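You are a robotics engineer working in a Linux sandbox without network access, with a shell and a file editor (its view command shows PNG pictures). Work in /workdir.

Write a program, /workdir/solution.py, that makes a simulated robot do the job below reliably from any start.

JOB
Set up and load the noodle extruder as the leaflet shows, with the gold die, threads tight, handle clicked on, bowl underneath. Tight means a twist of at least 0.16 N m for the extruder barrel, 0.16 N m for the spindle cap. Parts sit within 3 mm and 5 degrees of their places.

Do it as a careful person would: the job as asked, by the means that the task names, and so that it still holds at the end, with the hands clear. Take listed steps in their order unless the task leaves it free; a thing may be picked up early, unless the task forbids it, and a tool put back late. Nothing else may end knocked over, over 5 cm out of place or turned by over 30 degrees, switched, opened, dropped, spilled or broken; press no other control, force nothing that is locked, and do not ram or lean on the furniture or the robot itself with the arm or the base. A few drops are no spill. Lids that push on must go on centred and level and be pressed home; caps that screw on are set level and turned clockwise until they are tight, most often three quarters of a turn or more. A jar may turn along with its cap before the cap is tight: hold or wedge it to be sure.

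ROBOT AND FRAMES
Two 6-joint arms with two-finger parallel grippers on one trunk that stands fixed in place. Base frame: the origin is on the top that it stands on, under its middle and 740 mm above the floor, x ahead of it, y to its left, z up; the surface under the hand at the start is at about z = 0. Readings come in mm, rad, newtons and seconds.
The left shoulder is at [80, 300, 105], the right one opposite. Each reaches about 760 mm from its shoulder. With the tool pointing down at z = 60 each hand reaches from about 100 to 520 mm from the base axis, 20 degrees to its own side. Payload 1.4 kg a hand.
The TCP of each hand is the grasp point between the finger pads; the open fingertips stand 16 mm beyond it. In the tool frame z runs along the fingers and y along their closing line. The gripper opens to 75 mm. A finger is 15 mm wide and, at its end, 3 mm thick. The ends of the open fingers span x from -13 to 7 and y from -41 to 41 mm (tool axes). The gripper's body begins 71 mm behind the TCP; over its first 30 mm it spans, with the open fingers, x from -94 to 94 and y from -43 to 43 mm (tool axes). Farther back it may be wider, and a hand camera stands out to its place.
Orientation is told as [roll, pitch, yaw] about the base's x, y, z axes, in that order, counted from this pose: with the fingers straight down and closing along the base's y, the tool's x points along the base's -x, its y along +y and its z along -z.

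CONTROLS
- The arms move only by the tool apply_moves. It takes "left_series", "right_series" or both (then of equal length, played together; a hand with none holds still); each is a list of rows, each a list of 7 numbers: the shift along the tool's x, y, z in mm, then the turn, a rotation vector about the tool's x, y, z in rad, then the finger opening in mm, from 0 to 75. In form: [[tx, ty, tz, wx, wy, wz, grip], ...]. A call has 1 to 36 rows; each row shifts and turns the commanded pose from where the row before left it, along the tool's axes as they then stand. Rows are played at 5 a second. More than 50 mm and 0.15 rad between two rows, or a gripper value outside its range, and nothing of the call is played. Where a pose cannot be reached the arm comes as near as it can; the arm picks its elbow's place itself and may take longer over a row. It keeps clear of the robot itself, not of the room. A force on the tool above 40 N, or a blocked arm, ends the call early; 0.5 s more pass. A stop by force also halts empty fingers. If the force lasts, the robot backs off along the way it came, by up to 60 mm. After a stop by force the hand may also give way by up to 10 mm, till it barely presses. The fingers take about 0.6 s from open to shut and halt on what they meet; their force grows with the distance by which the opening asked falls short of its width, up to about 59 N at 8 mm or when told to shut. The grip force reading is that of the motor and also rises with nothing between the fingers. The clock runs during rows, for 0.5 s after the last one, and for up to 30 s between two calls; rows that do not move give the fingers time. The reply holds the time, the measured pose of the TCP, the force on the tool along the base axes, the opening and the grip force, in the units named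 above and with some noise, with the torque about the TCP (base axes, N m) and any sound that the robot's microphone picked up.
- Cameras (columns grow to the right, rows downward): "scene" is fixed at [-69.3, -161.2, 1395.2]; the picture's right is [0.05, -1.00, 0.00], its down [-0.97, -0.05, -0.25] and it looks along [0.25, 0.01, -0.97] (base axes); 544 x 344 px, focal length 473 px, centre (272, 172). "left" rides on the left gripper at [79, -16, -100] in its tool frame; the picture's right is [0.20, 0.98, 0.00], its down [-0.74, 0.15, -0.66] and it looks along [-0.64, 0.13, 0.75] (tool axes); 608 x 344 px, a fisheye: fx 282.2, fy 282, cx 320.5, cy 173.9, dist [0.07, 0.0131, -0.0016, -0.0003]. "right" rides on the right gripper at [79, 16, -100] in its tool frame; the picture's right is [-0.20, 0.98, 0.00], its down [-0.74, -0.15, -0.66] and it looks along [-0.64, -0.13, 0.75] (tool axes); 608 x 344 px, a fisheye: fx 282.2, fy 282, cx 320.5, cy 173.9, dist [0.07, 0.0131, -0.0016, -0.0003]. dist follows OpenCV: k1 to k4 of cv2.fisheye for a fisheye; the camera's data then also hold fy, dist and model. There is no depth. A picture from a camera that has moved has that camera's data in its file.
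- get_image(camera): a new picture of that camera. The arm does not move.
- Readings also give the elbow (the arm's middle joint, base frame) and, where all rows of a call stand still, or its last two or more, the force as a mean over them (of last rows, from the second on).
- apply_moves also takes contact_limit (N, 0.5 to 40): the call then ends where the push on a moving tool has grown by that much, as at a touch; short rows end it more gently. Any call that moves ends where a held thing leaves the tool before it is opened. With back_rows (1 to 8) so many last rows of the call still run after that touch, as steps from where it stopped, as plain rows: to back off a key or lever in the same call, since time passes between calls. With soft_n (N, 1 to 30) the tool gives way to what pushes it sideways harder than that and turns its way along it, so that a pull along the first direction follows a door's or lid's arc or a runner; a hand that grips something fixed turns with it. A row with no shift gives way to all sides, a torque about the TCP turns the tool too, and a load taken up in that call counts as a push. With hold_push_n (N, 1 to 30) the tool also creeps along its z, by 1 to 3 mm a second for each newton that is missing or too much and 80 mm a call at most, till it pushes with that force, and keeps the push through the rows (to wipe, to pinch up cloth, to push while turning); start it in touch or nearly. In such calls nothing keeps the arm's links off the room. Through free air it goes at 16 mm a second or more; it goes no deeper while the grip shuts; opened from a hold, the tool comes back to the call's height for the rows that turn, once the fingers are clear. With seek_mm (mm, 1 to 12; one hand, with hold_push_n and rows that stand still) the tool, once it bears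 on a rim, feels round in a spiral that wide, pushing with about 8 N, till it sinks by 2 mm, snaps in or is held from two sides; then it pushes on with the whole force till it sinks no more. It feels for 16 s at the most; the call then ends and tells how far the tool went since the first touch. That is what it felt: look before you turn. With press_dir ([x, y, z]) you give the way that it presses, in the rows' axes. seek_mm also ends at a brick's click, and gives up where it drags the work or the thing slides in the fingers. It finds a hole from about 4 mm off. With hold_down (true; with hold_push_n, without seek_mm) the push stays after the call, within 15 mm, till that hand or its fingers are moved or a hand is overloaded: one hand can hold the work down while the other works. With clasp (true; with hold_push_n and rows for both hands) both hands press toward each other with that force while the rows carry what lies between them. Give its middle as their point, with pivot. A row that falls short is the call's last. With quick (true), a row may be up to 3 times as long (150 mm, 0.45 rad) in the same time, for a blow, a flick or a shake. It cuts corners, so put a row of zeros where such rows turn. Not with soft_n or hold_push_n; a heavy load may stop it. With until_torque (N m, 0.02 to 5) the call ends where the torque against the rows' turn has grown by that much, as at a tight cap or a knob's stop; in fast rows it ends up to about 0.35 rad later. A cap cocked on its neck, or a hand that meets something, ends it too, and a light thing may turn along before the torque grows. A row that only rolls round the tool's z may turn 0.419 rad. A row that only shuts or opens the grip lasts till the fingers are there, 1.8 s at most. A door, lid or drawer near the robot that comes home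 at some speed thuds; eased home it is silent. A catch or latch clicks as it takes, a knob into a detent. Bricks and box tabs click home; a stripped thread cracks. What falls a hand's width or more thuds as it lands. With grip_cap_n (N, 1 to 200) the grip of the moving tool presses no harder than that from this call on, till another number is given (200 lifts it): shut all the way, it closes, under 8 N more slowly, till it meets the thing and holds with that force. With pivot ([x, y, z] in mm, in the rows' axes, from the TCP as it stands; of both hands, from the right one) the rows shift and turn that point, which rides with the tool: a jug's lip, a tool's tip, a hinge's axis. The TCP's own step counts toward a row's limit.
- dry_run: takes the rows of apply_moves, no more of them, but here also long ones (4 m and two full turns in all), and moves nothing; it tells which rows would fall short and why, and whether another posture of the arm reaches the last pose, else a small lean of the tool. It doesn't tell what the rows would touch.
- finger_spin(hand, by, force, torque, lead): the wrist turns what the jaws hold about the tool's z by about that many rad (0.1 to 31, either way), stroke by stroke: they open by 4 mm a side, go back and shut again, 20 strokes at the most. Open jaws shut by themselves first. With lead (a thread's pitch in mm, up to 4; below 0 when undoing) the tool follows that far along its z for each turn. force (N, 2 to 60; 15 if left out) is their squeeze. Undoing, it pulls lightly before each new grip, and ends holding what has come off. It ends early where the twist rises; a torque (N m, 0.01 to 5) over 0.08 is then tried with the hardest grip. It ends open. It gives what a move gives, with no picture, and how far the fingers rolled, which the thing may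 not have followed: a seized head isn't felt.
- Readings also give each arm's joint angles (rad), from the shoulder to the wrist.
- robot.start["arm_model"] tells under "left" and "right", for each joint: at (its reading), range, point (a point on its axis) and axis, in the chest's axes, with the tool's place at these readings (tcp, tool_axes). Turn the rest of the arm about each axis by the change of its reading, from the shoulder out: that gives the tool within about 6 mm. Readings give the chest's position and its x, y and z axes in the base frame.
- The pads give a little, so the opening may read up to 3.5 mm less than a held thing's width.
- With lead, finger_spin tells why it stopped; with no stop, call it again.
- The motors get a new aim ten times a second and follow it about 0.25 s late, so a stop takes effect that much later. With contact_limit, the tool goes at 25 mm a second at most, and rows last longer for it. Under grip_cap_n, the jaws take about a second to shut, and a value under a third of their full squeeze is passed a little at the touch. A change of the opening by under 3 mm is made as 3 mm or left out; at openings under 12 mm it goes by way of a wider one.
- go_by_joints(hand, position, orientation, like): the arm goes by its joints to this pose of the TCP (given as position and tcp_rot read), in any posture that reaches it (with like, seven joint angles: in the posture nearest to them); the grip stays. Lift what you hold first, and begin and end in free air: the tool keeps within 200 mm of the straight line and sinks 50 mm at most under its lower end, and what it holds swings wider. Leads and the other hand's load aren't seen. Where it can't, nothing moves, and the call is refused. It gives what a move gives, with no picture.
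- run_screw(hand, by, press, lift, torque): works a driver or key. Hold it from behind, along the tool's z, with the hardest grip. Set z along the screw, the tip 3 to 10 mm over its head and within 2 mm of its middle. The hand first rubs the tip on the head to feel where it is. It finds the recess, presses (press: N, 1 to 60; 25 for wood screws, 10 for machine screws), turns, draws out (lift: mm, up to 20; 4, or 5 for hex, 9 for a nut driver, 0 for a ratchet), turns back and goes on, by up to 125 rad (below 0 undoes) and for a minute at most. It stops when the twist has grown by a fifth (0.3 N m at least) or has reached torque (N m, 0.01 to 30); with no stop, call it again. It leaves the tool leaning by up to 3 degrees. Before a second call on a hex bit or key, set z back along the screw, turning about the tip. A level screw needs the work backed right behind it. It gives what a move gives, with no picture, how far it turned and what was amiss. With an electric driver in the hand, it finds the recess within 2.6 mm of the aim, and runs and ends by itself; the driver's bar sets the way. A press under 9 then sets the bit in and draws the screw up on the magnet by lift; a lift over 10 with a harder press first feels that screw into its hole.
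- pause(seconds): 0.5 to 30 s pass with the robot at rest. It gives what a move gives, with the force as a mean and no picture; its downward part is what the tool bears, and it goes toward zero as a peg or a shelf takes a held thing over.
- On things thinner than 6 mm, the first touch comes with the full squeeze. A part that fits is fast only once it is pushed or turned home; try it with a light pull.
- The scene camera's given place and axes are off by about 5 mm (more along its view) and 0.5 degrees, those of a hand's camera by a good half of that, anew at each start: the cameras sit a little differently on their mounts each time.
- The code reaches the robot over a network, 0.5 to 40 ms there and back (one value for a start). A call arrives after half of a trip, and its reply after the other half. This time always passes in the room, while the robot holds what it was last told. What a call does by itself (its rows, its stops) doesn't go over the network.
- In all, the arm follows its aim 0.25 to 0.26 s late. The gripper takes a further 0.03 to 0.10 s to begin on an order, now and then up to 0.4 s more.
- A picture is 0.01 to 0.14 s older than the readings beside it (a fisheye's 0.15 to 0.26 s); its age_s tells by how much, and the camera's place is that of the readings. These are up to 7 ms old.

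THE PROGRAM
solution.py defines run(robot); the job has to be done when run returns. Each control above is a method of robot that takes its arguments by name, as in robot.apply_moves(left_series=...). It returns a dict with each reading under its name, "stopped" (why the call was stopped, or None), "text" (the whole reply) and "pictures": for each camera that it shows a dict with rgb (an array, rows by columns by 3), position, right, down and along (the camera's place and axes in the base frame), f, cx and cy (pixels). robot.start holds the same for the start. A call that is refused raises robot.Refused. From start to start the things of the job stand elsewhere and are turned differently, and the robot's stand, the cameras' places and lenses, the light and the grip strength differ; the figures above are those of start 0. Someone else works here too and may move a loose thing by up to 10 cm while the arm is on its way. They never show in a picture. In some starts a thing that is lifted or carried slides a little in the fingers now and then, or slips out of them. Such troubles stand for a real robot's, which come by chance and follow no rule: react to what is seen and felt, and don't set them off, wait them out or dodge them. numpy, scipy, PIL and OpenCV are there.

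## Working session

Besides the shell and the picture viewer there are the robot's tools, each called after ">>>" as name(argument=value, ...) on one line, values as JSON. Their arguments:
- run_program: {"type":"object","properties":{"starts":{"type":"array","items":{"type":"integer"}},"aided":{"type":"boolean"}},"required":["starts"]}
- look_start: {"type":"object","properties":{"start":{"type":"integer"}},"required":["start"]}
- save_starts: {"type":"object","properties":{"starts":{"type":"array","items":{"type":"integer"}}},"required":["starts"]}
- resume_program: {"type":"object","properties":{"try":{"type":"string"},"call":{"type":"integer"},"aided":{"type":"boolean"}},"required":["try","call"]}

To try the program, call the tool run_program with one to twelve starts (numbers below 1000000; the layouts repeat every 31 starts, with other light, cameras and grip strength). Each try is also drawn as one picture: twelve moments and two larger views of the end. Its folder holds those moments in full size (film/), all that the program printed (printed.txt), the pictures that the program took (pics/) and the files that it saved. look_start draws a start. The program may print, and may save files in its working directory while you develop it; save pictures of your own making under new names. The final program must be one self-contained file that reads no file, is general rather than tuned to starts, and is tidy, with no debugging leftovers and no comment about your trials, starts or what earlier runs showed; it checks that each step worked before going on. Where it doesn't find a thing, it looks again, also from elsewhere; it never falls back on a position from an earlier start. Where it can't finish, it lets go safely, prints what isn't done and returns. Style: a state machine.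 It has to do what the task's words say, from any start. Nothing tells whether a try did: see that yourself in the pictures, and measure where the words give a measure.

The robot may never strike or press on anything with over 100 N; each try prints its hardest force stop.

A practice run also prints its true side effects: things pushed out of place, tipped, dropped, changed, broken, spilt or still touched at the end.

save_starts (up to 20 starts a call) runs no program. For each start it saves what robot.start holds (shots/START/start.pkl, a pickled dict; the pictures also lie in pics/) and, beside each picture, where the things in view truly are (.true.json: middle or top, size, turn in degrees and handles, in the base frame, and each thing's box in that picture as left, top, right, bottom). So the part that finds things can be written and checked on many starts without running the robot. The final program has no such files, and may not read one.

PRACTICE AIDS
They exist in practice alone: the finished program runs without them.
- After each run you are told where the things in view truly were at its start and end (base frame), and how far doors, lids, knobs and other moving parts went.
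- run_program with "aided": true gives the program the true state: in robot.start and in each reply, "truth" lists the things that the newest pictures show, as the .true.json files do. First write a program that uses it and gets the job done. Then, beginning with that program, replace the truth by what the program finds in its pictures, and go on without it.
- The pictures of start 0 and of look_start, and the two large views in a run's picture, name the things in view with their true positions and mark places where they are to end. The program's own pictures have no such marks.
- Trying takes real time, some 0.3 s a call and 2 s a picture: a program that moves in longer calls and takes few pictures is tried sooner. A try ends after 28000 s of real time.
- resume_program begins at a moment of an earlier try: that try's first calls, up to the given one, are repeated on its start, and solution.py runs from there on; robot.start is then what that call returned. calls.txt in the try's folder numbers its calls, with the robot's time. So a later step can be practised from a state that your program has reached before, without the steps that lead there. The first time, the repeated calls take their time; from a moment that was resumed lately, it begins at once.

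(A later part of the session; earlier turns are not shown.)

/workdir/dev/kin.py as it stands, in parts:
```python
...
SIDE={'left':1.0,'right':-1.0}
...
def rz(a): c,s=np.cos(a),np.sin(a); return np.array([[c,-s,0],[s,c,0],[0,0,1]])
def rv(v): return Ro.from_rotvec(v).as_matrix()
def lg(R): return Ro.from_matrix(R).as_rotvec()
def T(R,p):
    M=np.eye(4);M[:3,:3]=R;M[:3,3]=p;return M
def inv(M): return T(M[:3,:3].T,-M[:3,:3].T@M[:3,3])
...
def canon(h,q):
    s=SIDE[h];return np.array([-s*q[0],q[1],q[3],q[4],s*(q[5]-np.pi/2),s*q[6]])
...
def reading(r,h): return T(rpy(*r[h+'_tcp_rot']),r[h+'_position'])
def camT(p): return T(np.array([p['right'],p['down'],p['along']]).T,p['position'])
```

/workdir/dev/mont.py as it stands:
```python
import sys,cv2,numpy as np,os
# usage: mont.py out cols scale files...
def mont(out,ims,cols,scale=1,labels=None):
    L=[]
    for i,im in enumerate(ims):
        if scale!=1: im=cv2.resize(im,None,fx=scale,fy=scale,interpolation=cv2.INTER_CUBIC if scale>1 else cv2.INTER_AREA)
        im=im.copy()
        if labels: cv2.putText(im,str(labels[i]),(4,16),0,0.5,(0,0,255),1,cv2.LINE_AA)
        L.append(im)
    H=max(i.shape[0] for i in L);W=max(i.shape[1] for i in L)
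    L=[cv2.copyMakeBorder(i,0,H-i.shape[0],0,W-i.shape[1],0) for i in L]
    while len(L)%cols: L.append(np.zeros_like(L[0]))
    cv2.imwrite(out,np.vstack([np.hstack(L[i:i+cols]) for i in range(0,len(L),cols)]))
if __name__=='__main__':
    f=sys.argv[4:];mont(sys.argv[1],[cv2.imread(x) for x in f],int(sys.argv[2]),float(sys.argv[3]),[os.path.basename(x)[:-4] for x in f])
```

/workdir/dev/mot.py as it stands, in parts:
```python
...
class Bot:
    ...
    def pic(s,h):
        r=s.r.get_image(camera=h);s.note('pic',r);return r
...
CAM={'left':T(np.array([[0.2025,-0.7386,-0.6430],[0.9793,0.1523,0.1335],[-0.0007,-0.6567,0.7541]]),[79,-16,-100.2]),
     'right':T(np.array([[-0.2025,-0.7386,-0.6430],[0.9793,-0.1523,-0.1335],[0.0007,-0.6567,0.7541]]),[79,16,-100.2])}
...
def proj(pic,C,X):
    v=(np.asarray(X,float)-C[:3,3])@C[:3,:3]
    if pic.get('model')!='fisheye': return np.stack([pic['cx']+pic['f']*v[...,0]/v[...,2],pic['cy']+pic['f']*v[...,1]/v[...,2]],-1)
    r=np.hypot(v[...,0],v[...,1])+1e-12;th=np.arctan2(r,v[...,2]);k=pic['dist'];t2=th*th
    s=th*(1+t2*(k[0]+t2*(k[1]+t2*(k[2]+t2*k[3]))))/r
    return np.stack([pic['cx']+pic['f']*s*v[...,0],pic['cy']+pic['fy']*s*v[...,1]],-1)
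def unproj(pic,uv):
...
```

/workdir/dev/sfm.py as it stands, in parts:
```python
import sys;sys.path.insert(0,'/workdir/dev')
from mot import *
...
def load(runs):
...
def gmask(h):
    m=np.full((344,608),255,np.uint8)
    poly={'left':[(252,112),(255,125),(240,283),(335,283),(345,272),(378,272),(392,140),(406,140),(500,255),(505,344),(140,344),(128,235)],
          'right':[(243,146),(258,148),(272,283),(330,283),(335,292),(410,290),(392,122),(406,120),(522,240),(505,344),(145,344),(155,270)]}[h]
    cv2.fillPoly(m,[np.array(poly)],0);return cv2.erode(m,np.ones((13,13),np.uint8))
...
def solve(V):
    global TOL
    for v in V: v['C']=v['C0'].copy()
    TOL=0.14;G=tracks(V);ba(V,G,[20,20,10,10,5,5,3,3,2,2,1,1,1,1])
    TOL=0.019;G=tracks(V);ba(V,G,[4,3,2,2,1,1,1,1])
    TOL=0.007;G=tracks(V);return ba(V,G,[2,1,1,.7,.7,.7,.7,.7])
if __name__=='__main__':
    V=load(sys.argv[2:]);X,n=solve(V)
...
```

```bash
cd /workdir; grep '^fr' runs/006_start0/out.txt | sed -e 's/err.*dq/dq/' -e 's/ w 75.*//' | cut -c1-120; python3 -c "
import sys;sys.path.insert(0,'dev')
from mont import *
from sfm import *
V=load(['006_start0'])
R=[v for v in V if v['h']=='right']
mont('view/a.png',[v['p']['rgb'][::-1,::-1,::-1][60:344,130:470] for v in R],4,1.25,[v['id'] for v in R])
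L=[v for v in V if v['h']=='left'][-8:]
mont('view/b.png',[v['p']['rgb'][:,:,::-1][80:344,110:530] for v in L[0:8:2]+L[-1:]],3,1,[v['id'] for v in L[0:8:2]+L[-1:]])
"
```

```text
fr 0.0 left t47.5 dq [-0.1  0.3 -0.   0.2 -0.1  0.2] F [2.0, -1.0, 1.5] Tq [0.03, 0.0, 0.02]
fr 0.5 left t48.2 dq [-0.1 -0.2 -0.3 -0.2 -0.3 -0. ] F [0.9, -0.6, 1.5] Tq [0.0, 0.04, -0.05]
fr 1.0 left t49.0 dq [-0.3 -0.3 -0.2 -0.  -0.1 -0.1] F [-2.1, 0.5, -0.6] Tq [-0.03, -0.08, -0.08]
fr 1.5 left t49.7 dq [-0.3 -0.7  0.3 -0.3 -0.1  0.1] F [-0.1, -1.0, 0.3] Tq [-0.04, -0.02, -0.02]
fr 2.0 left t50.4 dq [-0.2 -0.7  0.5 -0.5 -0.3  0.1] F [0.4, -0.9, 3.1] Tq [0.04, 0.05, -0.01]
fr 2.2 left t51.1 dq [-0.2 -0.5  0.3 -0.4 -0.4 -0.1] F [-6.0, 2.3, -2.5] Tq [-0.06, -0.04, -0.12]
fr 2.4 left t51.9 dq [ 0.  -0.2  0.2 -0.2 -0.5 -0.3] F [-3.0, 0.5, -1.3] Tq [-0.01, -0.02, -0.01]
fr 2.6 left t52.6 dq [-0.2 -0.4  0.1 -0.4 -0.4 -0.1] F [3.0, -0.5, 2.2] Tq [-0.05, -0.01, -0.02]
fr 2.8 left t53.3 dq [-0.2 -0.4 -0.  -0.2 -0.2 -0.3] F [-0.8, -0.6, 1.5] Tq [-0.04, 0.0, -0.03]
fr 3.0 left t54.1 dq [-0.4 -0.2 -0.  -0.3 -0.4 -0.3] F [-0.1, -0.4, 0.9] Tq [-0.02, 0.0, -0.05]
fr 2.8 left t54.8 dq [-0.1 -0.   0.2  0.1 -0.2 -0.1] F [2.0, -0.8, 0.6] Tq [0.01, 0.01, 0.04]
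fr 2.6 left t55.5 dq [-0.   0.2  0.3  0.1 -0.   0.1] F [-1.5, 1.2, -1.4] Tq [-0.05, 0.01, 0.01]
fr 2.4 left t56.3 dq [0.  0.4 0.2 0.1 0.1 0.1] F [-3.8, 1.9, -3.6] Tq [-0.01, -0.08, -0.03]
fr 2.2 left t57.0 dq [ 0.4  0.2  0.4  0.   0.1 -0.1] F [3.6, -0.7, 1.4] Tq [0.07, 0.04, 0.07]
fr 2.0 left t57.7 dq [0.3 0.4 0.4 0.2 0.4 0.1] F [-2.3, 1.0, -2.8] Tq [-0.01, -0.05, 0.01]
fr 1.8 left t58.5 dq [ 0.4  0.1  0.6  0.  -0.1 -0.1] F [1.2, 0.1, 0.1] Tq [0.04, 0.04, 0.0]
fr 1.6 left t59.2 dq [0.3 0.2 0.5 0.2 0.2 0.1] F [-2.6, 1.7, -1.1] Tq [0.08, 0.03, 0.01]
fr 1.4 left t59.9 dq [ 0.4  0.2  0.5  0.1  0.3 -0.1] F [0.4, 1.9, -0.5] Tq [-0.01, 0.04, 0.02]
fr 1.2 left t60.7 dq [ 0.4  0.2  0.7 -0.1 -0.1 -0.3] F [0.9, 0.0, -0.4] Tq [-0.01, 0.0, 0.02]
fr 1.0 left t61.4 dq [ 0.1  0.1  0.6 -0.   0.1 -0.1] F [3.8, -1.0, 1.7] Tq [0.0, 0.07, -0.01]
fr 0.5 left t62.1 dq [ 0.4  0.2  0.5  0.1  0.1 -0. ] F [4.2, -1.0, 1.0] Tq [0.07, 0.04, 0.04]
fr 0.0 left t62.9 dq [0.3 0.2 0.4 0.2 0.4 0.2] F [-0.9, 1.2, -1.7] Tq [0.02, 0.04, 0.01]
fr -0.5 left t63.6 dq [ 0.4  0.3  0.4  0.1  0.4 -0.1] F [-2.6, 1.7, -3.8] Tq [0.03, -0.03, 0.03]
fr -1.0 left t64.3 dq [ 0.1  0.1  0.5  0.   0.2 -0.1] F [4.0, -0.5, 2.9] Tq [0.02, 0.09, -0.03]
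fr -1.1 left t65.1 dq [0.2 0.3 0.5 0.1 0.2 0. ] F [-0.6, 0.8, -0.8] Tq [0.05, 0.0, -0.06]
fr -1.2 left t65.8 dq [0.1 0.1 0.6 0.  0.3 0.1] F [-0.1, -0.8, -0.5] Tq [0.01, 0.02, 0.06]
fr -1.3 left t66.5 dq [ 0.1 -0.   0.4 -0.1  0.3  0.1] F [4.9, -1.0, 2.3] Tq [0.06, 0.05, 0.01]
fr -1.4 left t67.3 dq [ 0.2  0.2  0.4 -0.   0.2  0. ] F [1.2, 0.7, -0.4] Tq [0.06, 0.04, 0.0]
```

View /workdir/view/a.png

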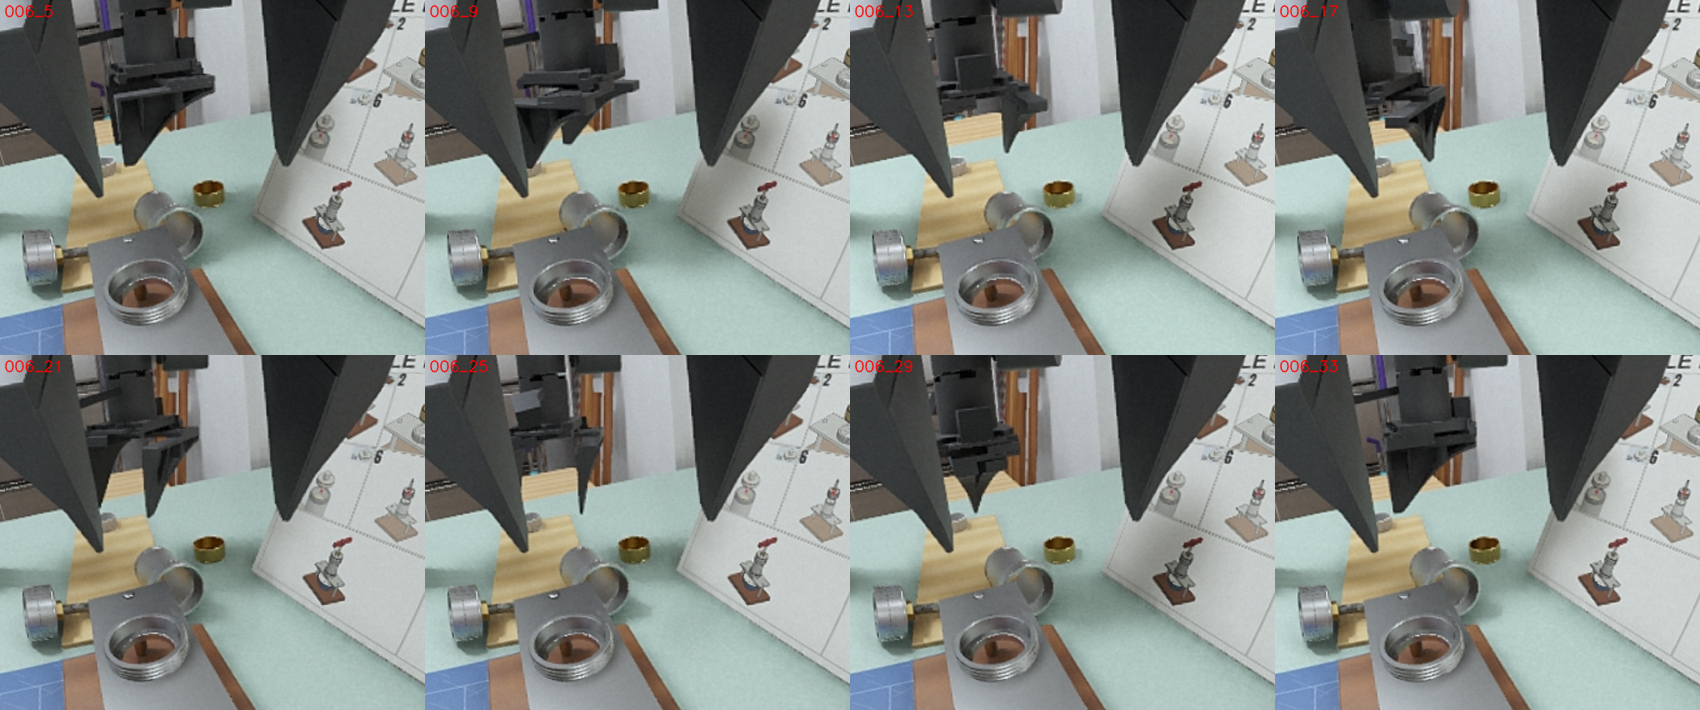

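View /workdir/view/b.png

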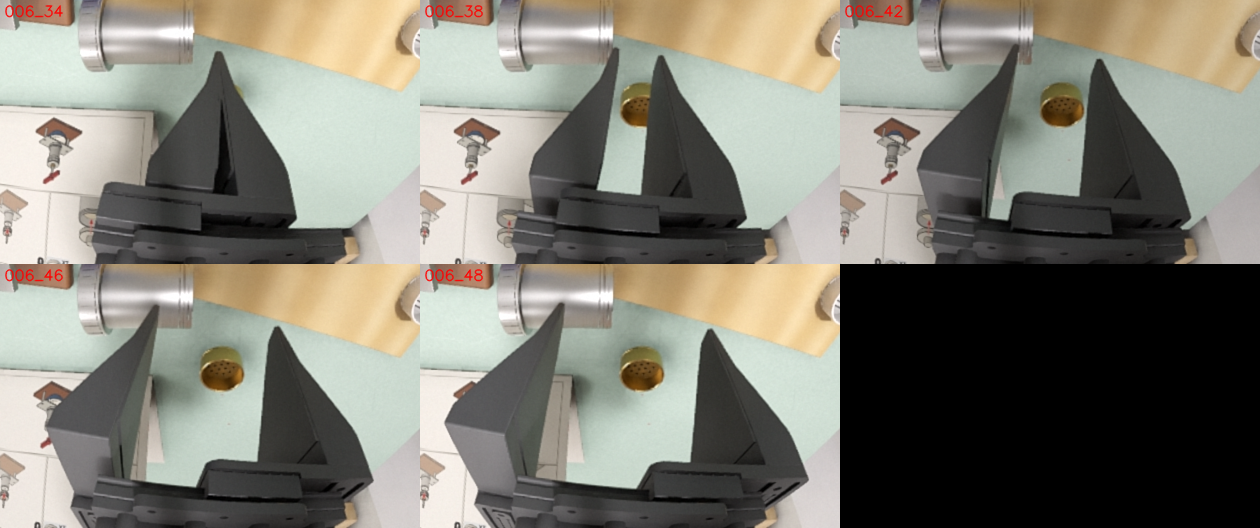

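```bash
cd /workdir; cat > dev/vis.py <<'EOF'
from mot import *
import cv2
def skew(v):
    S=np.zeros(v.shape[:-1]+(3,3));S[...,0,1]=-v[...,2];S[...,0,2]=v[...,1];S[...,1,0]=v[...,2];S[...,1,2]=-v[...,0];S[...,2,0]=-v[...,1];S[...,2,1]=v[...,0];return S
def tf(M,X): return np.asarray(X,float)@M[:3,:3].T+M[:3,3]
class Lathe:
    def __init__(s,profile,rims=None,at=np.eye(4),outline=True):
        s.p=np.array(profile,float);s.at=at;s.outline=outline
        s.rims=[i for i in range(len(s.p)) if s.p[i,0]>0] if rims is None else rims
    def edges(s,eye,step):
        e=tf(inv(s.at),eye);P=[];D=[];G=[]
        for i in s.rims:
            r,z=s.p[i];a=np.linspace(0,2*np.pi,max(12,int(6.28*r/step)),endpoint=False)
            P.append(np.c_[r*np.cos(a),r*np.sin(a),np.full(len(a),z)]);D.append(np.c_[-np.sin(a),np.cos(a),0*a]);G.append(np.full(len(a),i))
        rho,phi=np.hypot(e[0],e[1]),np.arctan2(e[1],e[0])
        for i,((r0,z0),(r1,z1)) in enumerate(zip(s.p,s.p[1:])):
            if z1<=z0 or not s.outline: continue
            c=((z1-z0)*r0-(r1-r0)*(z0-e[2]))/((z1-z0)*rho)
            if abs(c)>=1: continue
            n=max(1,int(np.hypot(r1-r0,z1-z0)/step));t=(np.arange(n)+.5)/n
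            for a in (phi+np.arccos(c),phi-np.arccos(c)):
                A=np.array([r0*np.cos(a),r0*np.sin(a),z0]);B=np.array([r1*np.cos(a),r1*np.sin(a),z1])
                P.append(A+t[:,None]*(B-A));D.append(np.tile((B-A)/np.linalg.norm(B-A),(n,1)));G.append(np.full(n,100+i))
        if not P: return np.zeros((0,3)),np.zeros((0,3)),np.zeros(0)
        return tf(s.at,np.vstack(P)),np.vstack(D)@s.at[:3,:3].T,np.concatenate(G)
    def hides(s,eye,X):
        I=inv(s.at);e=tf(I,eye);d=tf(I,X)-e;far=1-1.5/np.linalg.norm(d,axis=1);hit=np.zeros(len(d),bool)
        with np.errstate(all='ignore'):
            for (r0,z0),(r1,z1) in zip(s.p,s.p[1:]):
                if z0==z1:
                    t=(z0-e[2])/d[:,2];r=np.hypot(e[0]+t*d[:,0],e[1]+t*d[:,1]);hit|=(t>0)&(t<far)&(r>min(r0,r1))&(r<max(r0,r1));continue
                k=(r1-r0)/(z1-z0);re=r0+k*(e[2]-z0)
                a=d[:,0]**2+d[:,1]**2-(k*d[:,2])**2;b=e[0]*d[:,0]+e[1]*d[:,1]-re*k*d[:,2];c=e[0]**2+e[1]**2-re*re;q=np.sqrt(b*b-a*c)
                for t in ((-b-q)/a,(-b+q)/a):
                    z=e[2]+t*d[:,2];hit|=(t>0)&(t<far)&(z>min(z0,z1))&(z<max(z0,z1))
        return hit
class Box:
    def __init__(s,lo,hi,show=None): s.lo=np.array(lo,float);s.hi=np.array(hi,float);s.show=show
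    def edges(s,eye,step):
        P=[];D=[];G=[];B=np.array([s.lo,s.hi])
        for k in range(3):
            i,j=(k+1)%3,(k+2)%3;L=s.hi[k]-s.lo[k];n=int(L/step)
            if n<2: continue
            for u in (0,1):
                for v in (0,1):
                    p=np.zeros((n,3));p[:,k]=s.lo[k]+(np.arange(n)+.5)*L/n;p[:,i]=B[u,i];p[:,j]=B[v,j]
                    P.append(p);D.append(np.tile(np.eye(3)[k],(n,1)));G.append(np.full(n,k*4+u*2+v))
        return np.vstack(P),np.vstack(D),np.concatenate(G)
    def hides(s,eye,X):
        d=X-eye+1e-9;t0=(s.lo+.05-eye)/d;t1=(s.hi-.05-eye)/d;a=np.minimum(t0,t1).max(1);b=np.maximum(t0,t1).min(1)
        return (a<b)&(b>0)&(a<1)
def edges(parts,eye,step):
    E=[p.edges(eye,step) for p in parts];P=np.vstack([e[0] for e in E]);D=np.vstack([e[1] for e in E]);G=np.concatenate([e[2]+1000*i for i,e in enumerate(E)])
    ok=~np.any([p.hides(eye,P) for p in parts],0)
    return P[ok],D[ok],G[ok].astype(int)
def tr(x,y,z): return T(np.eye(3),[x,y,z])
def overlay(pic,C,things,zoom=4,box=None,step=1.5):
    im=pic['rgb'][:,:,::-1];U=[]
    for parts,M in things:
        P,D,G=edges(parts,tf(inv(M),C[:3,3]),step);U.append(proj(pic,C,tf(M,P)))
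    U=np.vstack(U)
    if box is None:
        lo=np.clip(U.min(0)-10,0,[590,330]).astype(int);hi=np.clip(U.max(0)+10,lo+8,[608,344]).astype(int)
    else: lo,hi=np.array(box[:2]),np.array(box[2:])
    if zoom>20: zoom=zoom/max(hi-lo)
    im=cv2.resize(im[lo[1]:hi[1],lo[0]:hi[0]],None,fx=zoom,fy=zoom,interpolation=cv2.INTER_CUBIC)
    for u in (U-lo+.5)*zoom-.5: cv2.circle(im,(int(u[0]*8),int(u[1]*8)),7,(255,0,255),-1,cv2.LINE_AA,3)
    return im[::-1,::-1]
def lab(pic):
    if 'lab' not in pic: pic['lab']=cv2.cvtColor(pic['rgb'].astype(np.float32)/255,cv2.COLOR_RGB2Lab)*np.float32([1,1.5,1.5])
    return pic['lab']
def search(pic,uv,tan,reach):
    """offset along the normal of the likeliest edge at each point, and its strength"""
    nrm=np.c_[-tan[:,1],tan[:,0]];n=int(np.ceil(reach*2))+2;s=np.arange(-n-1,n+2)*.5
    g=(uv[:,None,None]+s[:,None,None]*nrm[:,None,None]+np.array([-1.5,0,1.5])[:,None]*tan[:,None,None]).astype(np.float32).reshape(len(uv),-1,2)
    v=cv2.remap(lab(pic),g,None,cv2.INTER_CUBIC,borderMode=cv2.BORDER_REPLICATE).reshape(len(uv),len(s),3,3).mean(2)
    m=np.linalg.norm(v[:,2:]-v[:,:-2],axis=2);s=s[2:-2]
    a,b,c=m[:,:-2],m[:,1:-1],m[:,2:];peak=(b>=a)&(b>c)
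    sc=np.where(peak,b/(b+4)*np.exp(-.5*(s/(.6*reach))**2),0);k=sc.argmax(1);i=np.arange(len(uv));a,b,c=a[i,k],b[i,k],c[i,k]
    return s[k]+.25*(a-c)/np.minimum(a-2*b+c,-1e-6),np.where(sc[i,k]>0,b,0),nrm
def measure(pic,C,mask,parts,M,reach,step=3,others=()):
    P,D,G=edges(parts,tf(inv(M),C[:3,3]),step);X=tf(M,P);uv=proj(pic,C,X)
    ok=(uv[:,0]>2)&(uv[:,0]<605)&(uv[:,1]>2)&(uv[:,1]<341);ok[ok]=mask[uv[ok,1].astype(int),uv[ok,0].astype(int)]>0
    for pp,MM in others:
        for p in pp: ok&=~p.hides(tf(inv(MM),C[:3,3]),tf(inv(MM),X))
    if ok.sum()<3: return None
    P,D,G,X,uv=P[ok],D[ok],G[ok],X[ok],uv[ok];t=proj(pic,C,X+.1*D@M[:3,:3].T)-uv;t/=np.linalg.norm(t,axis=1,keepdims=True)
    off,st,nrm=search(pic,uv,t,reach)
    J=np.stack([((proj(pic,C,X+.1*e)-uv)*nrm).sum(1)*10 for e in np.eye(3)],1)
    return dict(X=X,P=P,G=G,off=off,st=st,J=J,uv=uv,nrm=nrm)
EOF
cat > dev/meas.py <<'EOF'
import sys;sys.path.insert(0,'/workdir/dev')
from vis import *
from sfm import gmask
from mont import mont
V,X,n=pickle.load(open('/workdir/dev/sfm0b.pkl','rb'));V=[v for v in V if v['id'][:3]=='005']
GM={h:gmask(h) for h in SIDE}
def fitall(make,dims,M,views,free,reaches,camfree=0.7,fixdims=()):
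    names=list(dims);x=np.array([dims[k] for k in names],float)
    for reach in reaches:
        nd=len(x);N=6+nd+6*len(views);H=np.zeros((N,N));g=np.zeros(N);res=[]
        parts=make(**dict(zip(names,x)))
        for i,v in enumerate(views):
            m=measure(v['p'],v['C'],GM[v['h']],parts,M,reach)
            if m is None: continue
            J=np.zeros((len(m['X']),N));J[:,:3]=m['J'];J[:,3:6]=np.cross(m['X']-M[:3,3],m['J'])
            o=6+nd+6*i;J[:,o:o+3]=-m['J'];J[:,o+3:o+6]=-np.cross(m['X']-v['C'][:3,3],m['J'])
            eye=tf(inv(M),v['C'][:3,3])
            for k in range(nd):
                y=x.copy();y[k]+=.02;E=[p.edges(eye,3) for p in make(**dict(zip(names,y)))];P2=np.vstack([e[0] for e in E]);G2=np.concatenate([e[2]+1000*j for j,e in enumerate(E)])
                d=np.linalg.norm(m['P'][:,None]-P2[None],axis=2)+1e3*(m['G'][:,None]!=G2[None]);dP=P2[d.argmin(1)]-m['P'];dP[d.min(1)>.1]=0
                J[:,6+k]=((dP@M[:3,:3].T)*m['J']).sum(1)/.02
            w=m['st']**2/(m['st']**2+9)/(1+(m['off']/(.3*reach))**2);res+=list(m['off'][w>.3])
            H+=J.T@(J*w[:,None]);g+=J.T@(w*m['off'])
        pr=np.r_[np.where(free,1e-3,1e12),[1e9 if k in fixdims else (3 if reach<3.5 else 1e4) for k in names],np.tile([1/camfree**2]*3+[(250/camfree)**2]*3,len(views))*20]
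        for i,v in enumerate(views):
            v.setdefault('Cs',v['C'].copy());o=6+nd+6*i;g[o:o+6]-=pr[o:o+6]*np.r_[v['C'][:3,3]-v['Cs'][:3,3],lg(v['C'][:3,:3]@v['Cs'][:3,:3].T)]
        s=np.linalg.solve(H+np.diag(pr),g);M=T(rv(s[3:6])@M[:3,:3],M[:3,3]+s[:3]);x+=s[6:6+nd]
        for i,v in enumerate(views):
            o=6+nd+6*i;v['C']=T(rv(s[o+3:o+6])@v['C'][:3,:3],v['C'][:3,3]+s[o:o+3])
    print('pos',M[:3,3],'axis',M[:3,2],'x',M[:3,0],'rms',np.std(res),{k:round(float(a),2) for k,a in zip(names,x)})
    return M,dict(zip(names,x))
def stand(bx,by,bz,px,py,p0,p1,ro,ri,rh,top,lx,lr):
    return [Box([-bx,-by,0],[bx,by,bz]),Box([-px,-py,p0],[px,py,p1]),Lathe([(ro,p1),(ro,top),(ri,top),(ri,p1),(rh,p1)]),Lathe([(lr,bz),(lr,p0)],[],tr(lx,0,0)),Lathe([(lr,bz),(lr,p0)],[],tr(-lx,0,0))]
def sel(ids): return [v for v in V if int(v['id'][4:]) in ids]
if __name__=='__main__':
    vs=sel([7,12,17,22,27,32,37,42,103,108,113,118,123,128,133,138])
    d=dict(bx=90,by=70,bz=12,px=82,py=36,p0=76,p1=81,ro=27,ri=23,rh=19,top=93,lx=70,lr=5)
    M,d=fitall(stand,d,T(rz(np.radians(-91)),[300,-34,0]),vs,[1]*6,[8,8,6,6,4,4,3,3,3,3,3,2,2,2,2,1.5,1.5],fixdims=['top'])
    mont('/workdir/view/a.png',[overlay(v['p'],v['C'],[(stand(**d),M)],750,step=2.5) for v in sel([7,27,103,118,123,133])],2)
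    pickle.dump((V,M),open('/workdir/dev/m1.pkl','wb'))
EOF
time python3 dev/meas.py
```

```text
pos [297.687 -29.679  -0.065] axis [ 0.046 -0.013  0.999] x [ 0.017 -1.    -0.014] rms 0.34167852504171314 {'bx': 90.0, 'by': 69.69, 'bz': 14.31, 'px': 82.58, 'py': 36.89, 'p0': 79.87, 'p1': 80.97, 'ro': 26.41, 'ri': 23.34, 'rh': 19.38, 'top': 93.0, 'lx': 70.15, 'lr': 4.51}
real	0m55.139s
user	1m22.651s
sys	0m0.246s
```

View /workdir/view/a.png

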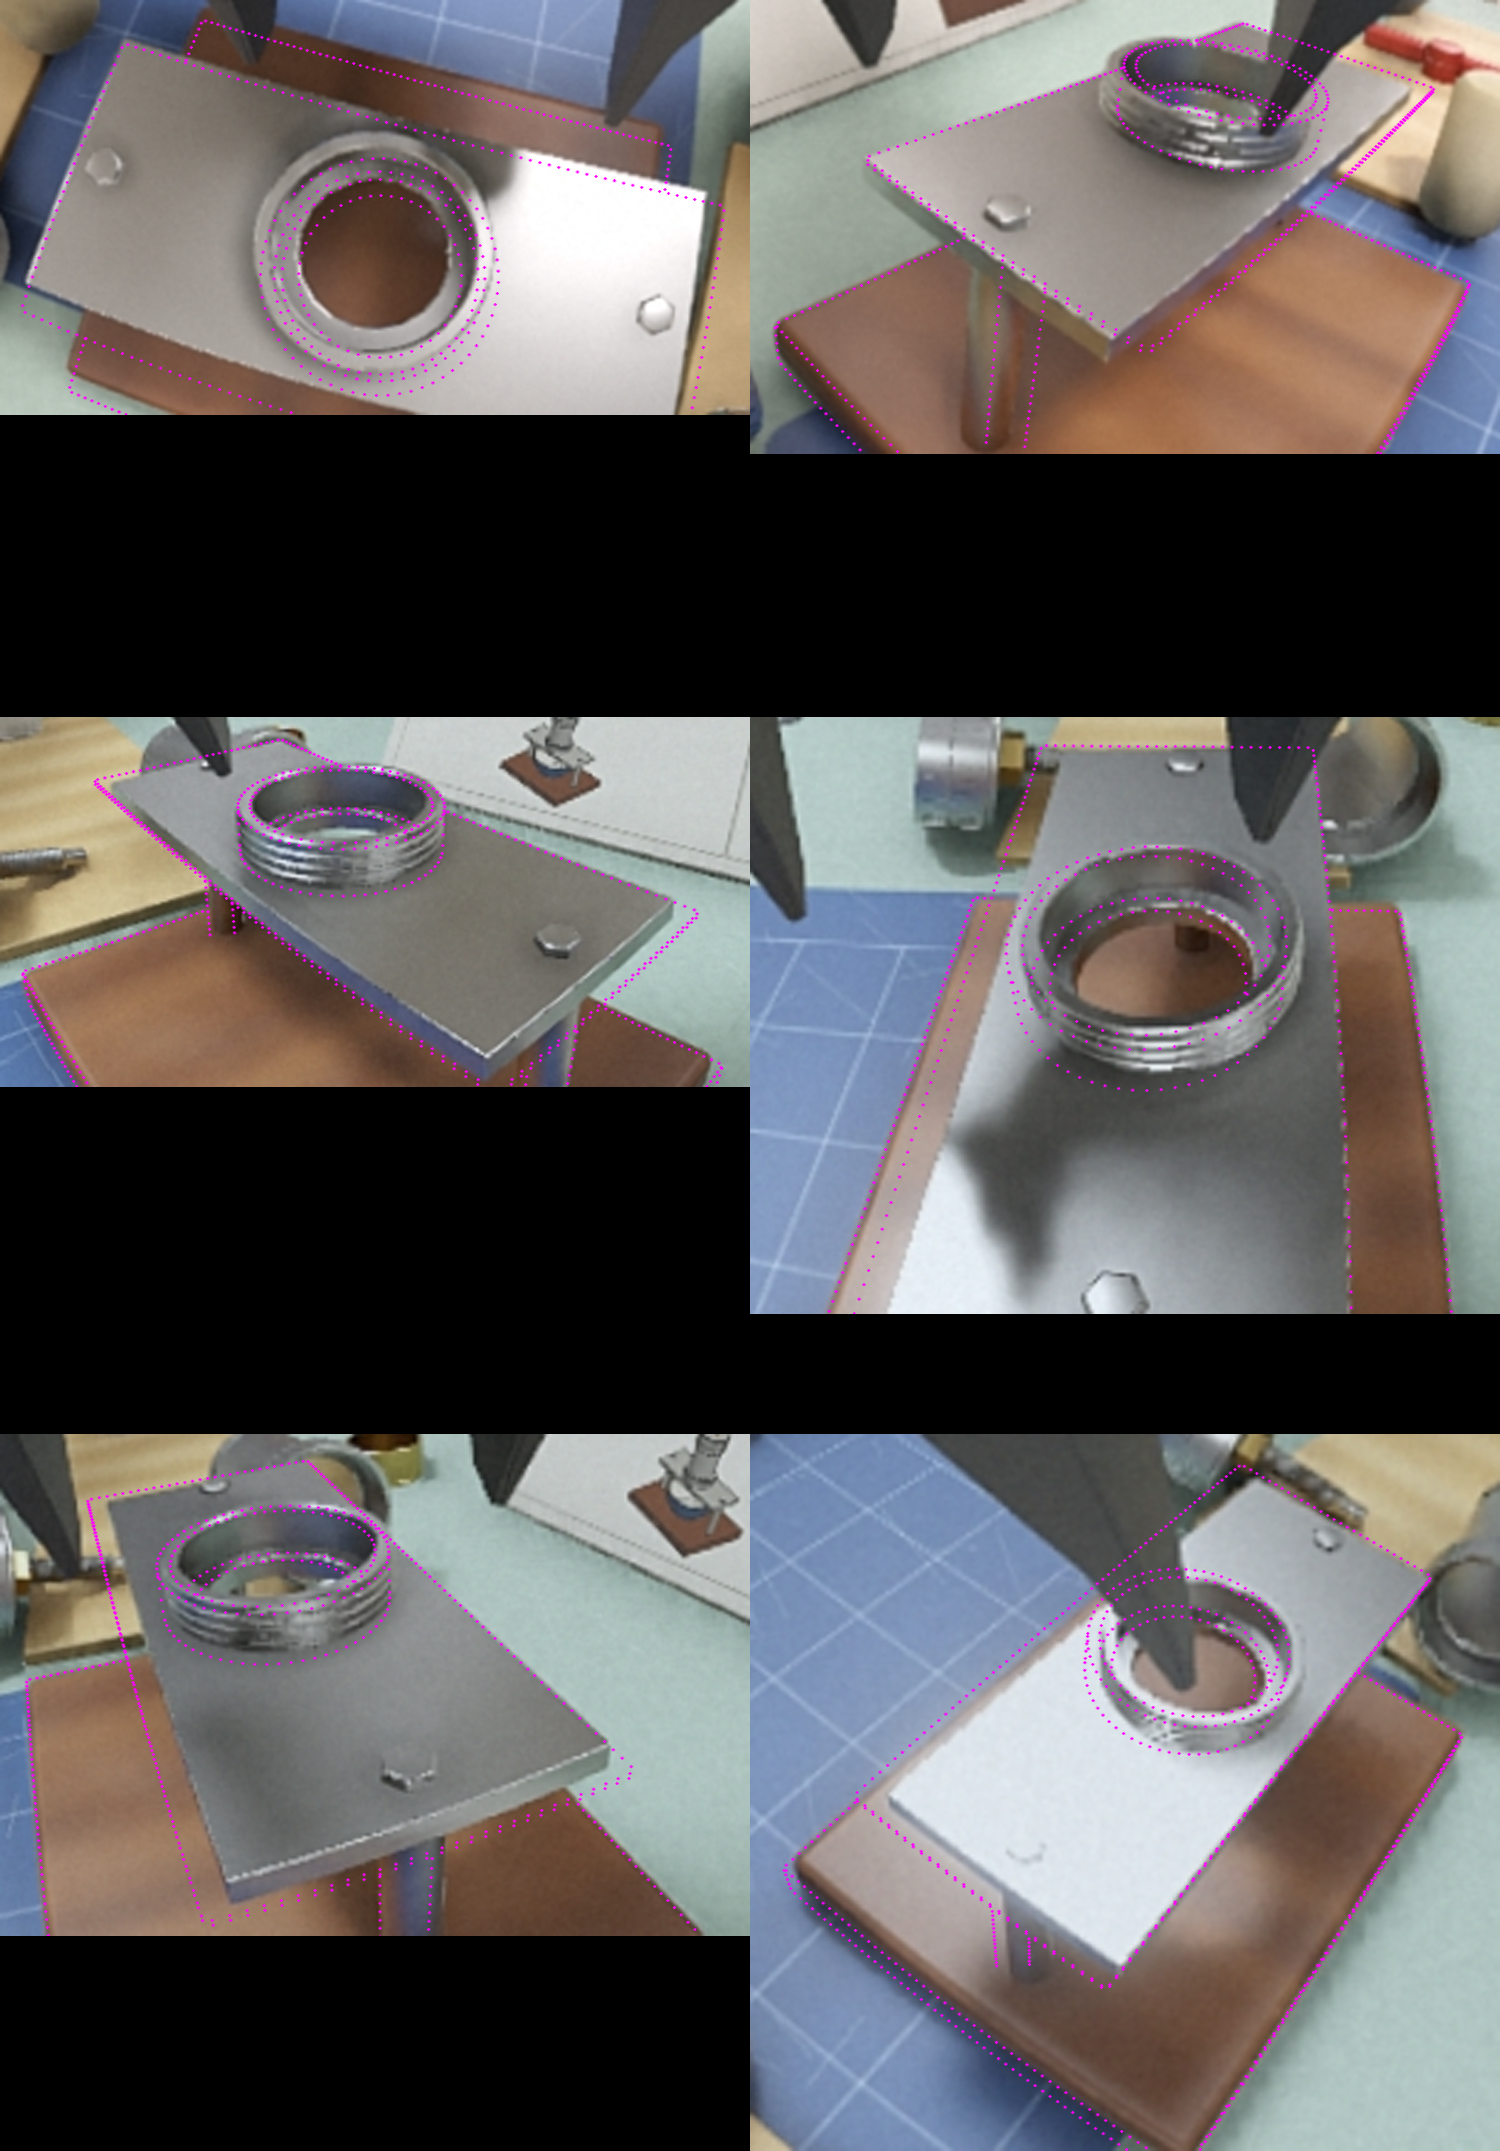

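```bash
cd /workdir; cat > dev/m2.py <<'EOF'
from meas import *
vs=sel([7,12,17,22,27,32,37,42,103,108,113,118,123,128,133,138])
def top(px,py,p0,p1,ro,ri,rh,top,lx,lr): return stand(90,70,12,px,py,p0,p1,ro,ri,rh,top,lx,lr)[1:3]
d=dict(px=80,py=35,p0=76,p1=81,ro=26.5,ri=23,rh=19,top=93,lx=70,lr=5)
M,d=fitall(top,d,T(rz(np.radians(-91)),[303,-32,4]),vs,[1,1,1,0,0,1],[14,14,10,10,8,8,6,6,4,4,3,3,3,3,3,2,2,2,2],fixdims=['top','lx','lr'],camfree=.2)
M,d=fitall(top,d,M,vs,[1,1,1,1,1,1],[3,3,3,2,2,2,2],fixdims=['top','lx','lr'],camfree=.5)
def base(bx,by,bz): return [Box([-bx,-by,0],[bx,by,bz])]
M2,d2=fitall(base,dict(bx=90,by=70,bz=12),M,vs,[1,1,1,0,0,1],[10,8,6,4,3,3,3,2,2,2,2],camfree=.01)
print(inv(M)@M2)
mont('/workdir/view/a.png',[overlay(v['p'],v['C'],[(stand(**d,**d2),M)],600,step=2.5) for v in sel([7,27,103,123])],2)
pickle.dump((V,M),open('/workdir/dev/m1.pkl','wb'))
EOF
export OMP_NUM_THREADS=1 OPENBLAS_NUM_THREADS=1; time python3 dev/m2.py
```

```text
pos [303.894 -27.554  -0.704] axis [ 0. -0.  1.] x [ 0.011 -1.    -0.   ] rms 0.42367665924066916 {'px': 80.0, 'py': 33.7, 'p0': 76.27, 'p1': 81.6, 'ro': 26.4, 'ri': 22.85, 'rh': 17.81, 'top': 93.0, 'lx': 70.0, 'lr': 5.0}
pos [302.429 -27.359  -0.653] axis [ 0.018 -0.002  1.   ] x [ 0.013 -1.    -0.002] rms 0.37559998922061505 {'px': 79.94, 'py': 33.84, 'p0': 76.18, 'p1': 81.5, 'ro': 26.41, 'ri': 22.89, 'rh': 17.71, 'top': 93.0, 'lx': 70.0, 'lr': 5.0}
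pos [297.735 -27.503   6.627] axis [ 0.018 -0.002  1.   ] x [ 0.013 -1.    -0.002] rms 0.4183886429162034 {'bx': 89.53, 'by': 69.38, 'bz': 8.28}
[[ 1.    -0.001 -0.     0.069]
 [ 0.001  1.     0.    -4.826]
 [ 0.    -0.     1.     7.194]
 [ 0.     0.     0.     1.   ]]
real	0m25.024s
user	0m23.827s
sys	0m1.192s
```

View /workdir/view/a.png

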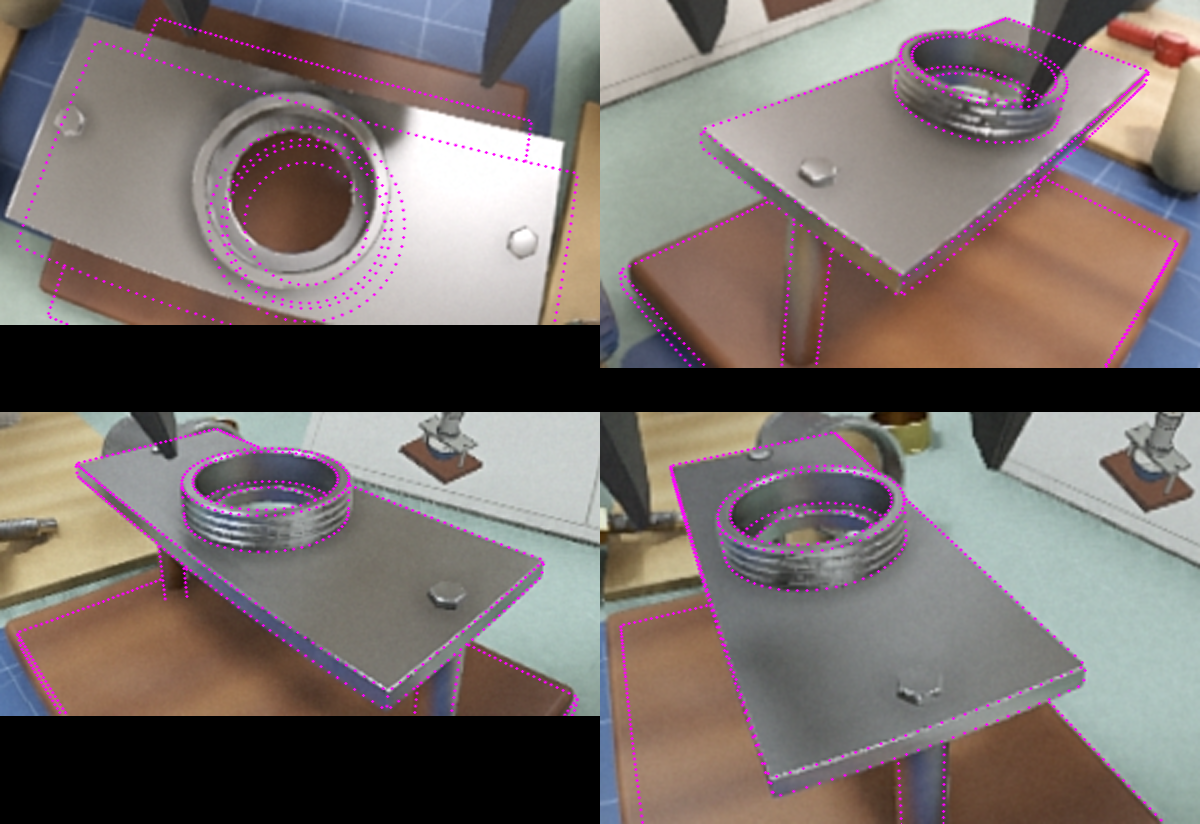

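```bash
cd /workdir; cat > dev/cal.py <<'EOF'
import sys;sys.path.insert(0,'/workdir/dev')
from vis import *
from sfm import load,gmask
import itertools,scipy.sparse as sp,time
def joints(h,a):
    M,P=fk(h,a,True);R1=rz(a[0]);R4=R1@ry(a[1]+a[2]+a[3]-np.pi)
    ax=np.array([[0,0,1.],R1[:,1],R1[:,1],R1[:,1],R4[:,0],-M[:3,2]]);pt=np.array([[60,300*SIDE[h],0],P[0],P[1],P[2],P[3],P[3]])
    ms=[(1,1.4,(P[0]+P[1])/2),(2,1.0,(P[1]+P[2])/2),(3,0.45,(P[2]+P[3])/2),(4,0.35,P[3]),(5,0.8,M[:3,3]+M[:3,:3]@[-30,0,-90])]
    g=np.array([sum(m*np.cross(c-pt[j],[0,0,-9.81])@ax[j] for k,m,c in ms if k>=j)/1000 for j in range(6)])
    return M,np.vstack([np.cross(pt,ax).T,ax.T]),g
NC=30
def campose(x,v):
    h=v['h'];p=x[:NC] if h=='left' else x[NC:]
    if 'g' not in v: v['g']=joints(h,v['a'])[2];v['e']=np.zeros(6)
    g=v['g'];sg=np.tanh(g/0.08);dr=v['dir']*(np.abs(g)<0.15)
    M,S,_=joints(h,v['a']+p[:6]+p[12:18]*(g-[0,6,5.5,0,0,0])+p[18:24]*sg*[0,0,0,1,1,1]+p[24:30]*dr+v['e'])
    C=M@CAM[h]@T(rv(p[9:12]),p[6:9]);R=C[:3,:3]
    A=np.zeros((6,NC));A[:,:6]=S;A[:3,6:9]=R;A[3:,9:12]=R;A[:3,9:12]=skew(C[:3,3])@R;A[:,12:18]=S*(g-[0,6,5.5,0,0,0]);A[:,18:24]=S*sg*[0,0,0,1,1,1];A[:,24:30]=S*dr
    return C,A,S
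d=np.radians
SIG=np.r_[[d(2)]*6,[3]*3,[d(.5)]*3,d(np.array([1e-3,.1,.1,.3,.3,.3])),[d(.2)]*6,[d(.2)]*6]
def features(V,n=1500):
    sift=cv2.SIFT_create(n,contrastThreshold=0.012)
    for v in V:
        if 'uv' in v: continue
        g=cv2.cvtColor(v['p']['rgb'],cv2.COLOR_RGB2GRAY)
        k,d=sift.detectAndCompute(g,gmask(v['h']));v['uv']=np.array([x.pt for x in k])-0.25;v['d']=np.sqrt(d/d.sum(1,keepdims=True));v['b']=unproj(v['p'],v['uv'])
PAIR={}
def pairs(V):
    out=[]
    for i,j in itertools.combinations(range(len(V)),2):
        a,b=V[i],V[j];key=(a['id'],b['id'])
        if key not in PAIR:
            S=a['d']@b['d'].T;m=S.argmax(1);k=np.arange(len(m));s1=S[k,m];mut=S.argmax(0)[m]==k;S[k,m]=0
            ok=np.nonzero(mut&(1-s1<0.65*(1-S.max(1)))&(s1>.88))[0];PAIR[key]=(ok,m[ok])
        out.append((i,j,*PAIR[key]))
    return out
def tracks(V,PP,tol):
    par={}
    def find(x):
        while par.setdefault(x,x)!=x: par[x]=par[par[x]];x=par[x]
        return x
    for i,j,ka,kb in PP:
        a,b=V[i],V[j];ra=a['b'][ka]@a['C'][:3,:3].T;rb=b['b'][kb]@b['C'][:3,:3].T;t=b['C'][:3,3]-a['C'][:3,3];t/=np.linalg.norm(t)
        n=np.cross(t,ra);n/=np.linalg.norm(n,axis=1,keepdims=True)
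        ok=(np.abs((n*rb).sum(1))<tol)&(ra@t>rb@t-tol)&((np.cross(t,rb)*n).sum(1)>0)
        if ok.sum()<5: continue
        for p,q in zip(ka[ok],kb[ok]): par[find((i,p))]=find((j,q))
    G={}
    for x in list(par): G.setdefault(find(x),[]).append(x)
    return [g for g in G.values() if len({a for a,b in g})==len(g)]
def ba(V,x,G,scales,play):
    ci=np.array([i for g in G for i,k in g]);pi=np.array([n for n,g in enumerate(G) for _ in g]);b=np.array([V[i]['b'][k] for g in G for i,k in g])
    e1=np.cross(b,[0,1,0]);e1/=np.linalg.norm(e1,axis=1,keepdims=True);E=np.stack([e1,np.cross(b,e1)],1)*282
    N=len(V);K=2*NC+6*N;n=len(G);Sum=sp.csr_matrix((np.ones(len(pi)),(pi,np.arange(len(pi)))));first=np.searchsorted(pi,np.arange(n));rho=None
    for sc in scales:
        A=np.zeros((6*N,K))
        for i,v in enumerate(V):
            v['C'],a,S=campose(x,v);o=0 if v['h']=='left' else NC;A[6*i:6*i+6,o:o+NC]=a;A[6*i:6*i+6,2*NC+6*i:2*NC+6*i+6]=S
        C=np.array([v['C'] for v in V])[ci];R=C[:,:3,:3];t=C[:,:3,3];Ew=E@R.transpose(0,2,1);ray=(R@b[...,None])[...,0]
        # homogeneous points: anchor + direction / nearness
        c0=t[first];base=c0[pi]-t
        if rho is None:
            u=ray[first].copy();p=(Ew@u[pi][...,None])[...,0];q=(Ew@base[...,None])[...,0];rho=np.clip(-(Sum@(p*q).sum(1))/(Sum@(q*q).sum(1)+1e-9),1e-4,1/80)
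        w=u[pi]+rho[pi,None]*base;L=np.linalg.norm(w,axis=1);r=(Ew@(w/L[:,None])[...,None])[...,0];e=np.linalg.norm(r,axis=1)
        W=1/(1+(e/sc)**2)/max(.5,sc/2)*((w*ray).sum(1)>0);Jw=Ew/L[:,None,None]*W[:,None,None];r=r*W[:,None]
        B=Ew[first].transpose(0,2,1)/282
        JX=np.concatenate([Jw@B[pi],Jw@base[...,None]/1000],2);JC=np.concatenate([-Jw*rho[pi,None,None],Jw@skew(w+rho[pi,None]*t)],2)
        m=len(ci);Jc=sp.bsr_matrix((JC,ci,np.arange(m+1)),shape=(2*m,6*N)).tocsr();Jx=sp.bsr_matrix((JX,pi,np.arange(m+1)),shape=(2*m,3*n)).tocsr()
        Hi=sp.bsr_matrix((np.linalg.inv((Sum@(JX.transpose(0,2,1)@JX).reshape(-1,9)).reshape(-1,3,3)+np.eye(3)*1e-1),np.arange(n),np.arange(n+1))).tocsr()
        Y=Jc.T@Jx;gx=Jx.T@r.ravel();H=(Jc.T@Jc-Y@Hi@Y.T).toarray();g=Jc.T@r.ravel()-Y@(Hi@gx)
        pw=np.r_[SIG,SIG,np.full(6*N,play)]**-2.;HH=A.T@H@A+np.diag(pw)
        s=-np.linalg.solve(HH,A.T@g+pw*np.r_[x,np.concatenate([v['e'] for v in V])]);x=x+s[:2*NC]
        for i,v in enumerate(V): v['e']=v['e']+s[2*NC+6*i:2*NC+6*i+6]
        sx=-(Hi@(gx+Y.T@(A@s))).reshape(-1,3);sc_=(A@s).reshape(-1,6)
        u=u+(B@sx[:,:2,None])[...,0];rho=rho+sx[:,2]/1000
        dc=sc_[ci[first],:3]+np.cross(sc_[ci[first],3:],c0);u=u-rho[:,None]*dc;l=np.linalg.norm(u,axis=1);u/=l[:,None];rho=np.clip(rho/l,0,1/60)
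    for v in V: v['C']=campose(x,v)[0]
    good=Sum@(e>1.2)==0;cnt=np.bincount(pi)
    for i,v in enumerate(V): v['n']=int(((ci==i)&good[pi]).sum())
    return x,np.sqrt(np.diag(np.linalg.inv(HH)))[:2*NC],(c0+u/np.maximum(rho,1e-5)[:,None])[good],cnt[good],(len(G),good.sum(),np.median(e))
def prep(V):
    for v in V: v['dir']=np.sign(v['a']-v['aprev']) if 'aprev' in v else np.zeros(6);v.pop('g',None)
def calibrate(V,verbose=True):
    prep(V);x=np.zeros(2*NC);t0=time.time();features(V);PP=pairs(V);t1=time.time()
    for v in V: v['C']=campose(x,v)[0]
    for tol,sc,play in [(.16,[30,20,12,8,5,3],d(.03)),(.03,[4,3,2,1.5,1.5],d(.1)),(.01,[1.5,1,1,1,1,1],d(.12))]:
        x,sd,X,cnt,info=ba(V,x,tracks(V,PP,tol),sc,play)
    if verbose:
        print(info,t1-t0,time.time()-t1)
        for o in (0,NC):
            for y in (x,sd): print(' off',np.degrees(y[o:o+6]).round(2),'cam',y[o+6:o+9].round(1),np.degrees(y[o+9:o+12]).round(2),'flex',np.degrees(y[o+13:o+18]).round(2),'play',np.degrees(y[o+21:o+24]).round(2),'dir',np.degrees(y[o+24:o+30]).round(2))
    return x,X,cnt
def load2(runs):
    V=[]
    for run in runs:
        st,log=pickle.load(open(f'/workdir/runs/{run}/log.pkl','rb'));last=st;hist={h:[canon(h,st[h+'_joint angles'])] for h in SIDE}
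        for i,(tag,r,c) in enumerate(log):
            if tag=='pic':
                h=list(r['pictures'])[0]
                if h=='scene': continue
                p=r['pictures'][h];a=hist[h][-1]
                ap=np.array([next((q[j] for q in hist[h][::-1] if abs(q[j]-a[j])>.01),a[j]) for j in range(6)])
                V.append(dict(id=f'{run[:3]}_{i}',h=h,p=p,C0=camT(p),a=a,M=reading(last,h),aprev=ap,grip=last[h+'_grip_width'],truth=r.get('truth')))
            else:
                last=r
                for h in SIDE: hist[h].append(canon(h,r[h+'_joint angles']))
    return V
if __name__=='__main__':
    V=load2(sys.argv[2:]);x,X,cnt=calibrate(V)
    print([v['n'] for v in V]);print('play sd',np.degrees(np.std([v['e'] for v in V],0)))
    t=X[(cnt>2)&(abs(X[:,2])<20)&(X[:,0]<500)&(X[:,0]>0)&(abs(X[:,1])<600)]
    print(len(t),np.histogram(t[:,2],np.arange(-12,16))[0])
    pickle.dump((V,X,x),open(sys.argv[1],'wb'))
EOF
export OMP_NUM_THREADS=1 OPENBLAS_NUM_THREADS=1; time python3 dev/cal.py dev/sfm0b.pkl 004_start0 005_start0
```

```text
(3791, np.int64(2942), np.float64(0.208992997199111)) 3.809347629547119 1.2517309188842773
 off [ 1.54  0.17  0.94  1.42 -1.   -0.43] cam [-2.7  2.3 -5. ] [-0.2  -0.12  0.16] flex [ 0.03  0.05  0.13  0.02 -0.02] play [ 0.09  0.1  -0.08] dir [-0.02  0.    0.    0.03 -0.04 -0.01]
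 off [0.06 0.06 0.15 0.15 0.06 0.46] cam [1.  0.3 0.3] [0.03 0.3  0.34] flex [0.01 0.08 0.11 0.25 0.3 ] play [0.09 0.06 0.08] dir [0.03 0.2  0.2  0.08 0.03 0.03]
 off [ 1.49  0.45 -0.57 -0.62 -1.12 -2.46] cam [ 0.2 -1.3 -5. ] [-0.24 -0.1   0.07] flex [ 0.05  0.06  0.43  0.09 -0.01] play [ 0.09  0.24 -0.03] dir [-0.    0.    0.    0.15  0.01  0.06]
 off [0.06 0.07 0.16 0.17 0.06 0.46] cam [1.  0.3 0.3] [0.04 0.3  0.34] flex [0.02 0.08 0.15 0.22 0.3 ] play [0.09 0.08 0.11] dir [0.03 0.2  0.2  0.13 0.05 0.04]
[237, 392, 407, 298, 243, 311, 233, 180, 58, 92, 278, 138, 228, 226, 354, 307, 155, 193, 182, 349, 262, 319, 111, 203, 208, 245, 238, 185, 214, 148, 110, 227, 177, 154, 175, 213, 240, 250, 132, 157, 96, 276, 226, 62]
play sd [0.086 0.059 0.089 0.061 0.076 0.058]
82 [ 0  0  0  0  0  1  0  1  2  1  1  3  6 10  9 12  7  4  3  3  5  3  2  2  1  0  1]
real	0m5.461s
user	0m5.960s
sys	0m0.346s
```

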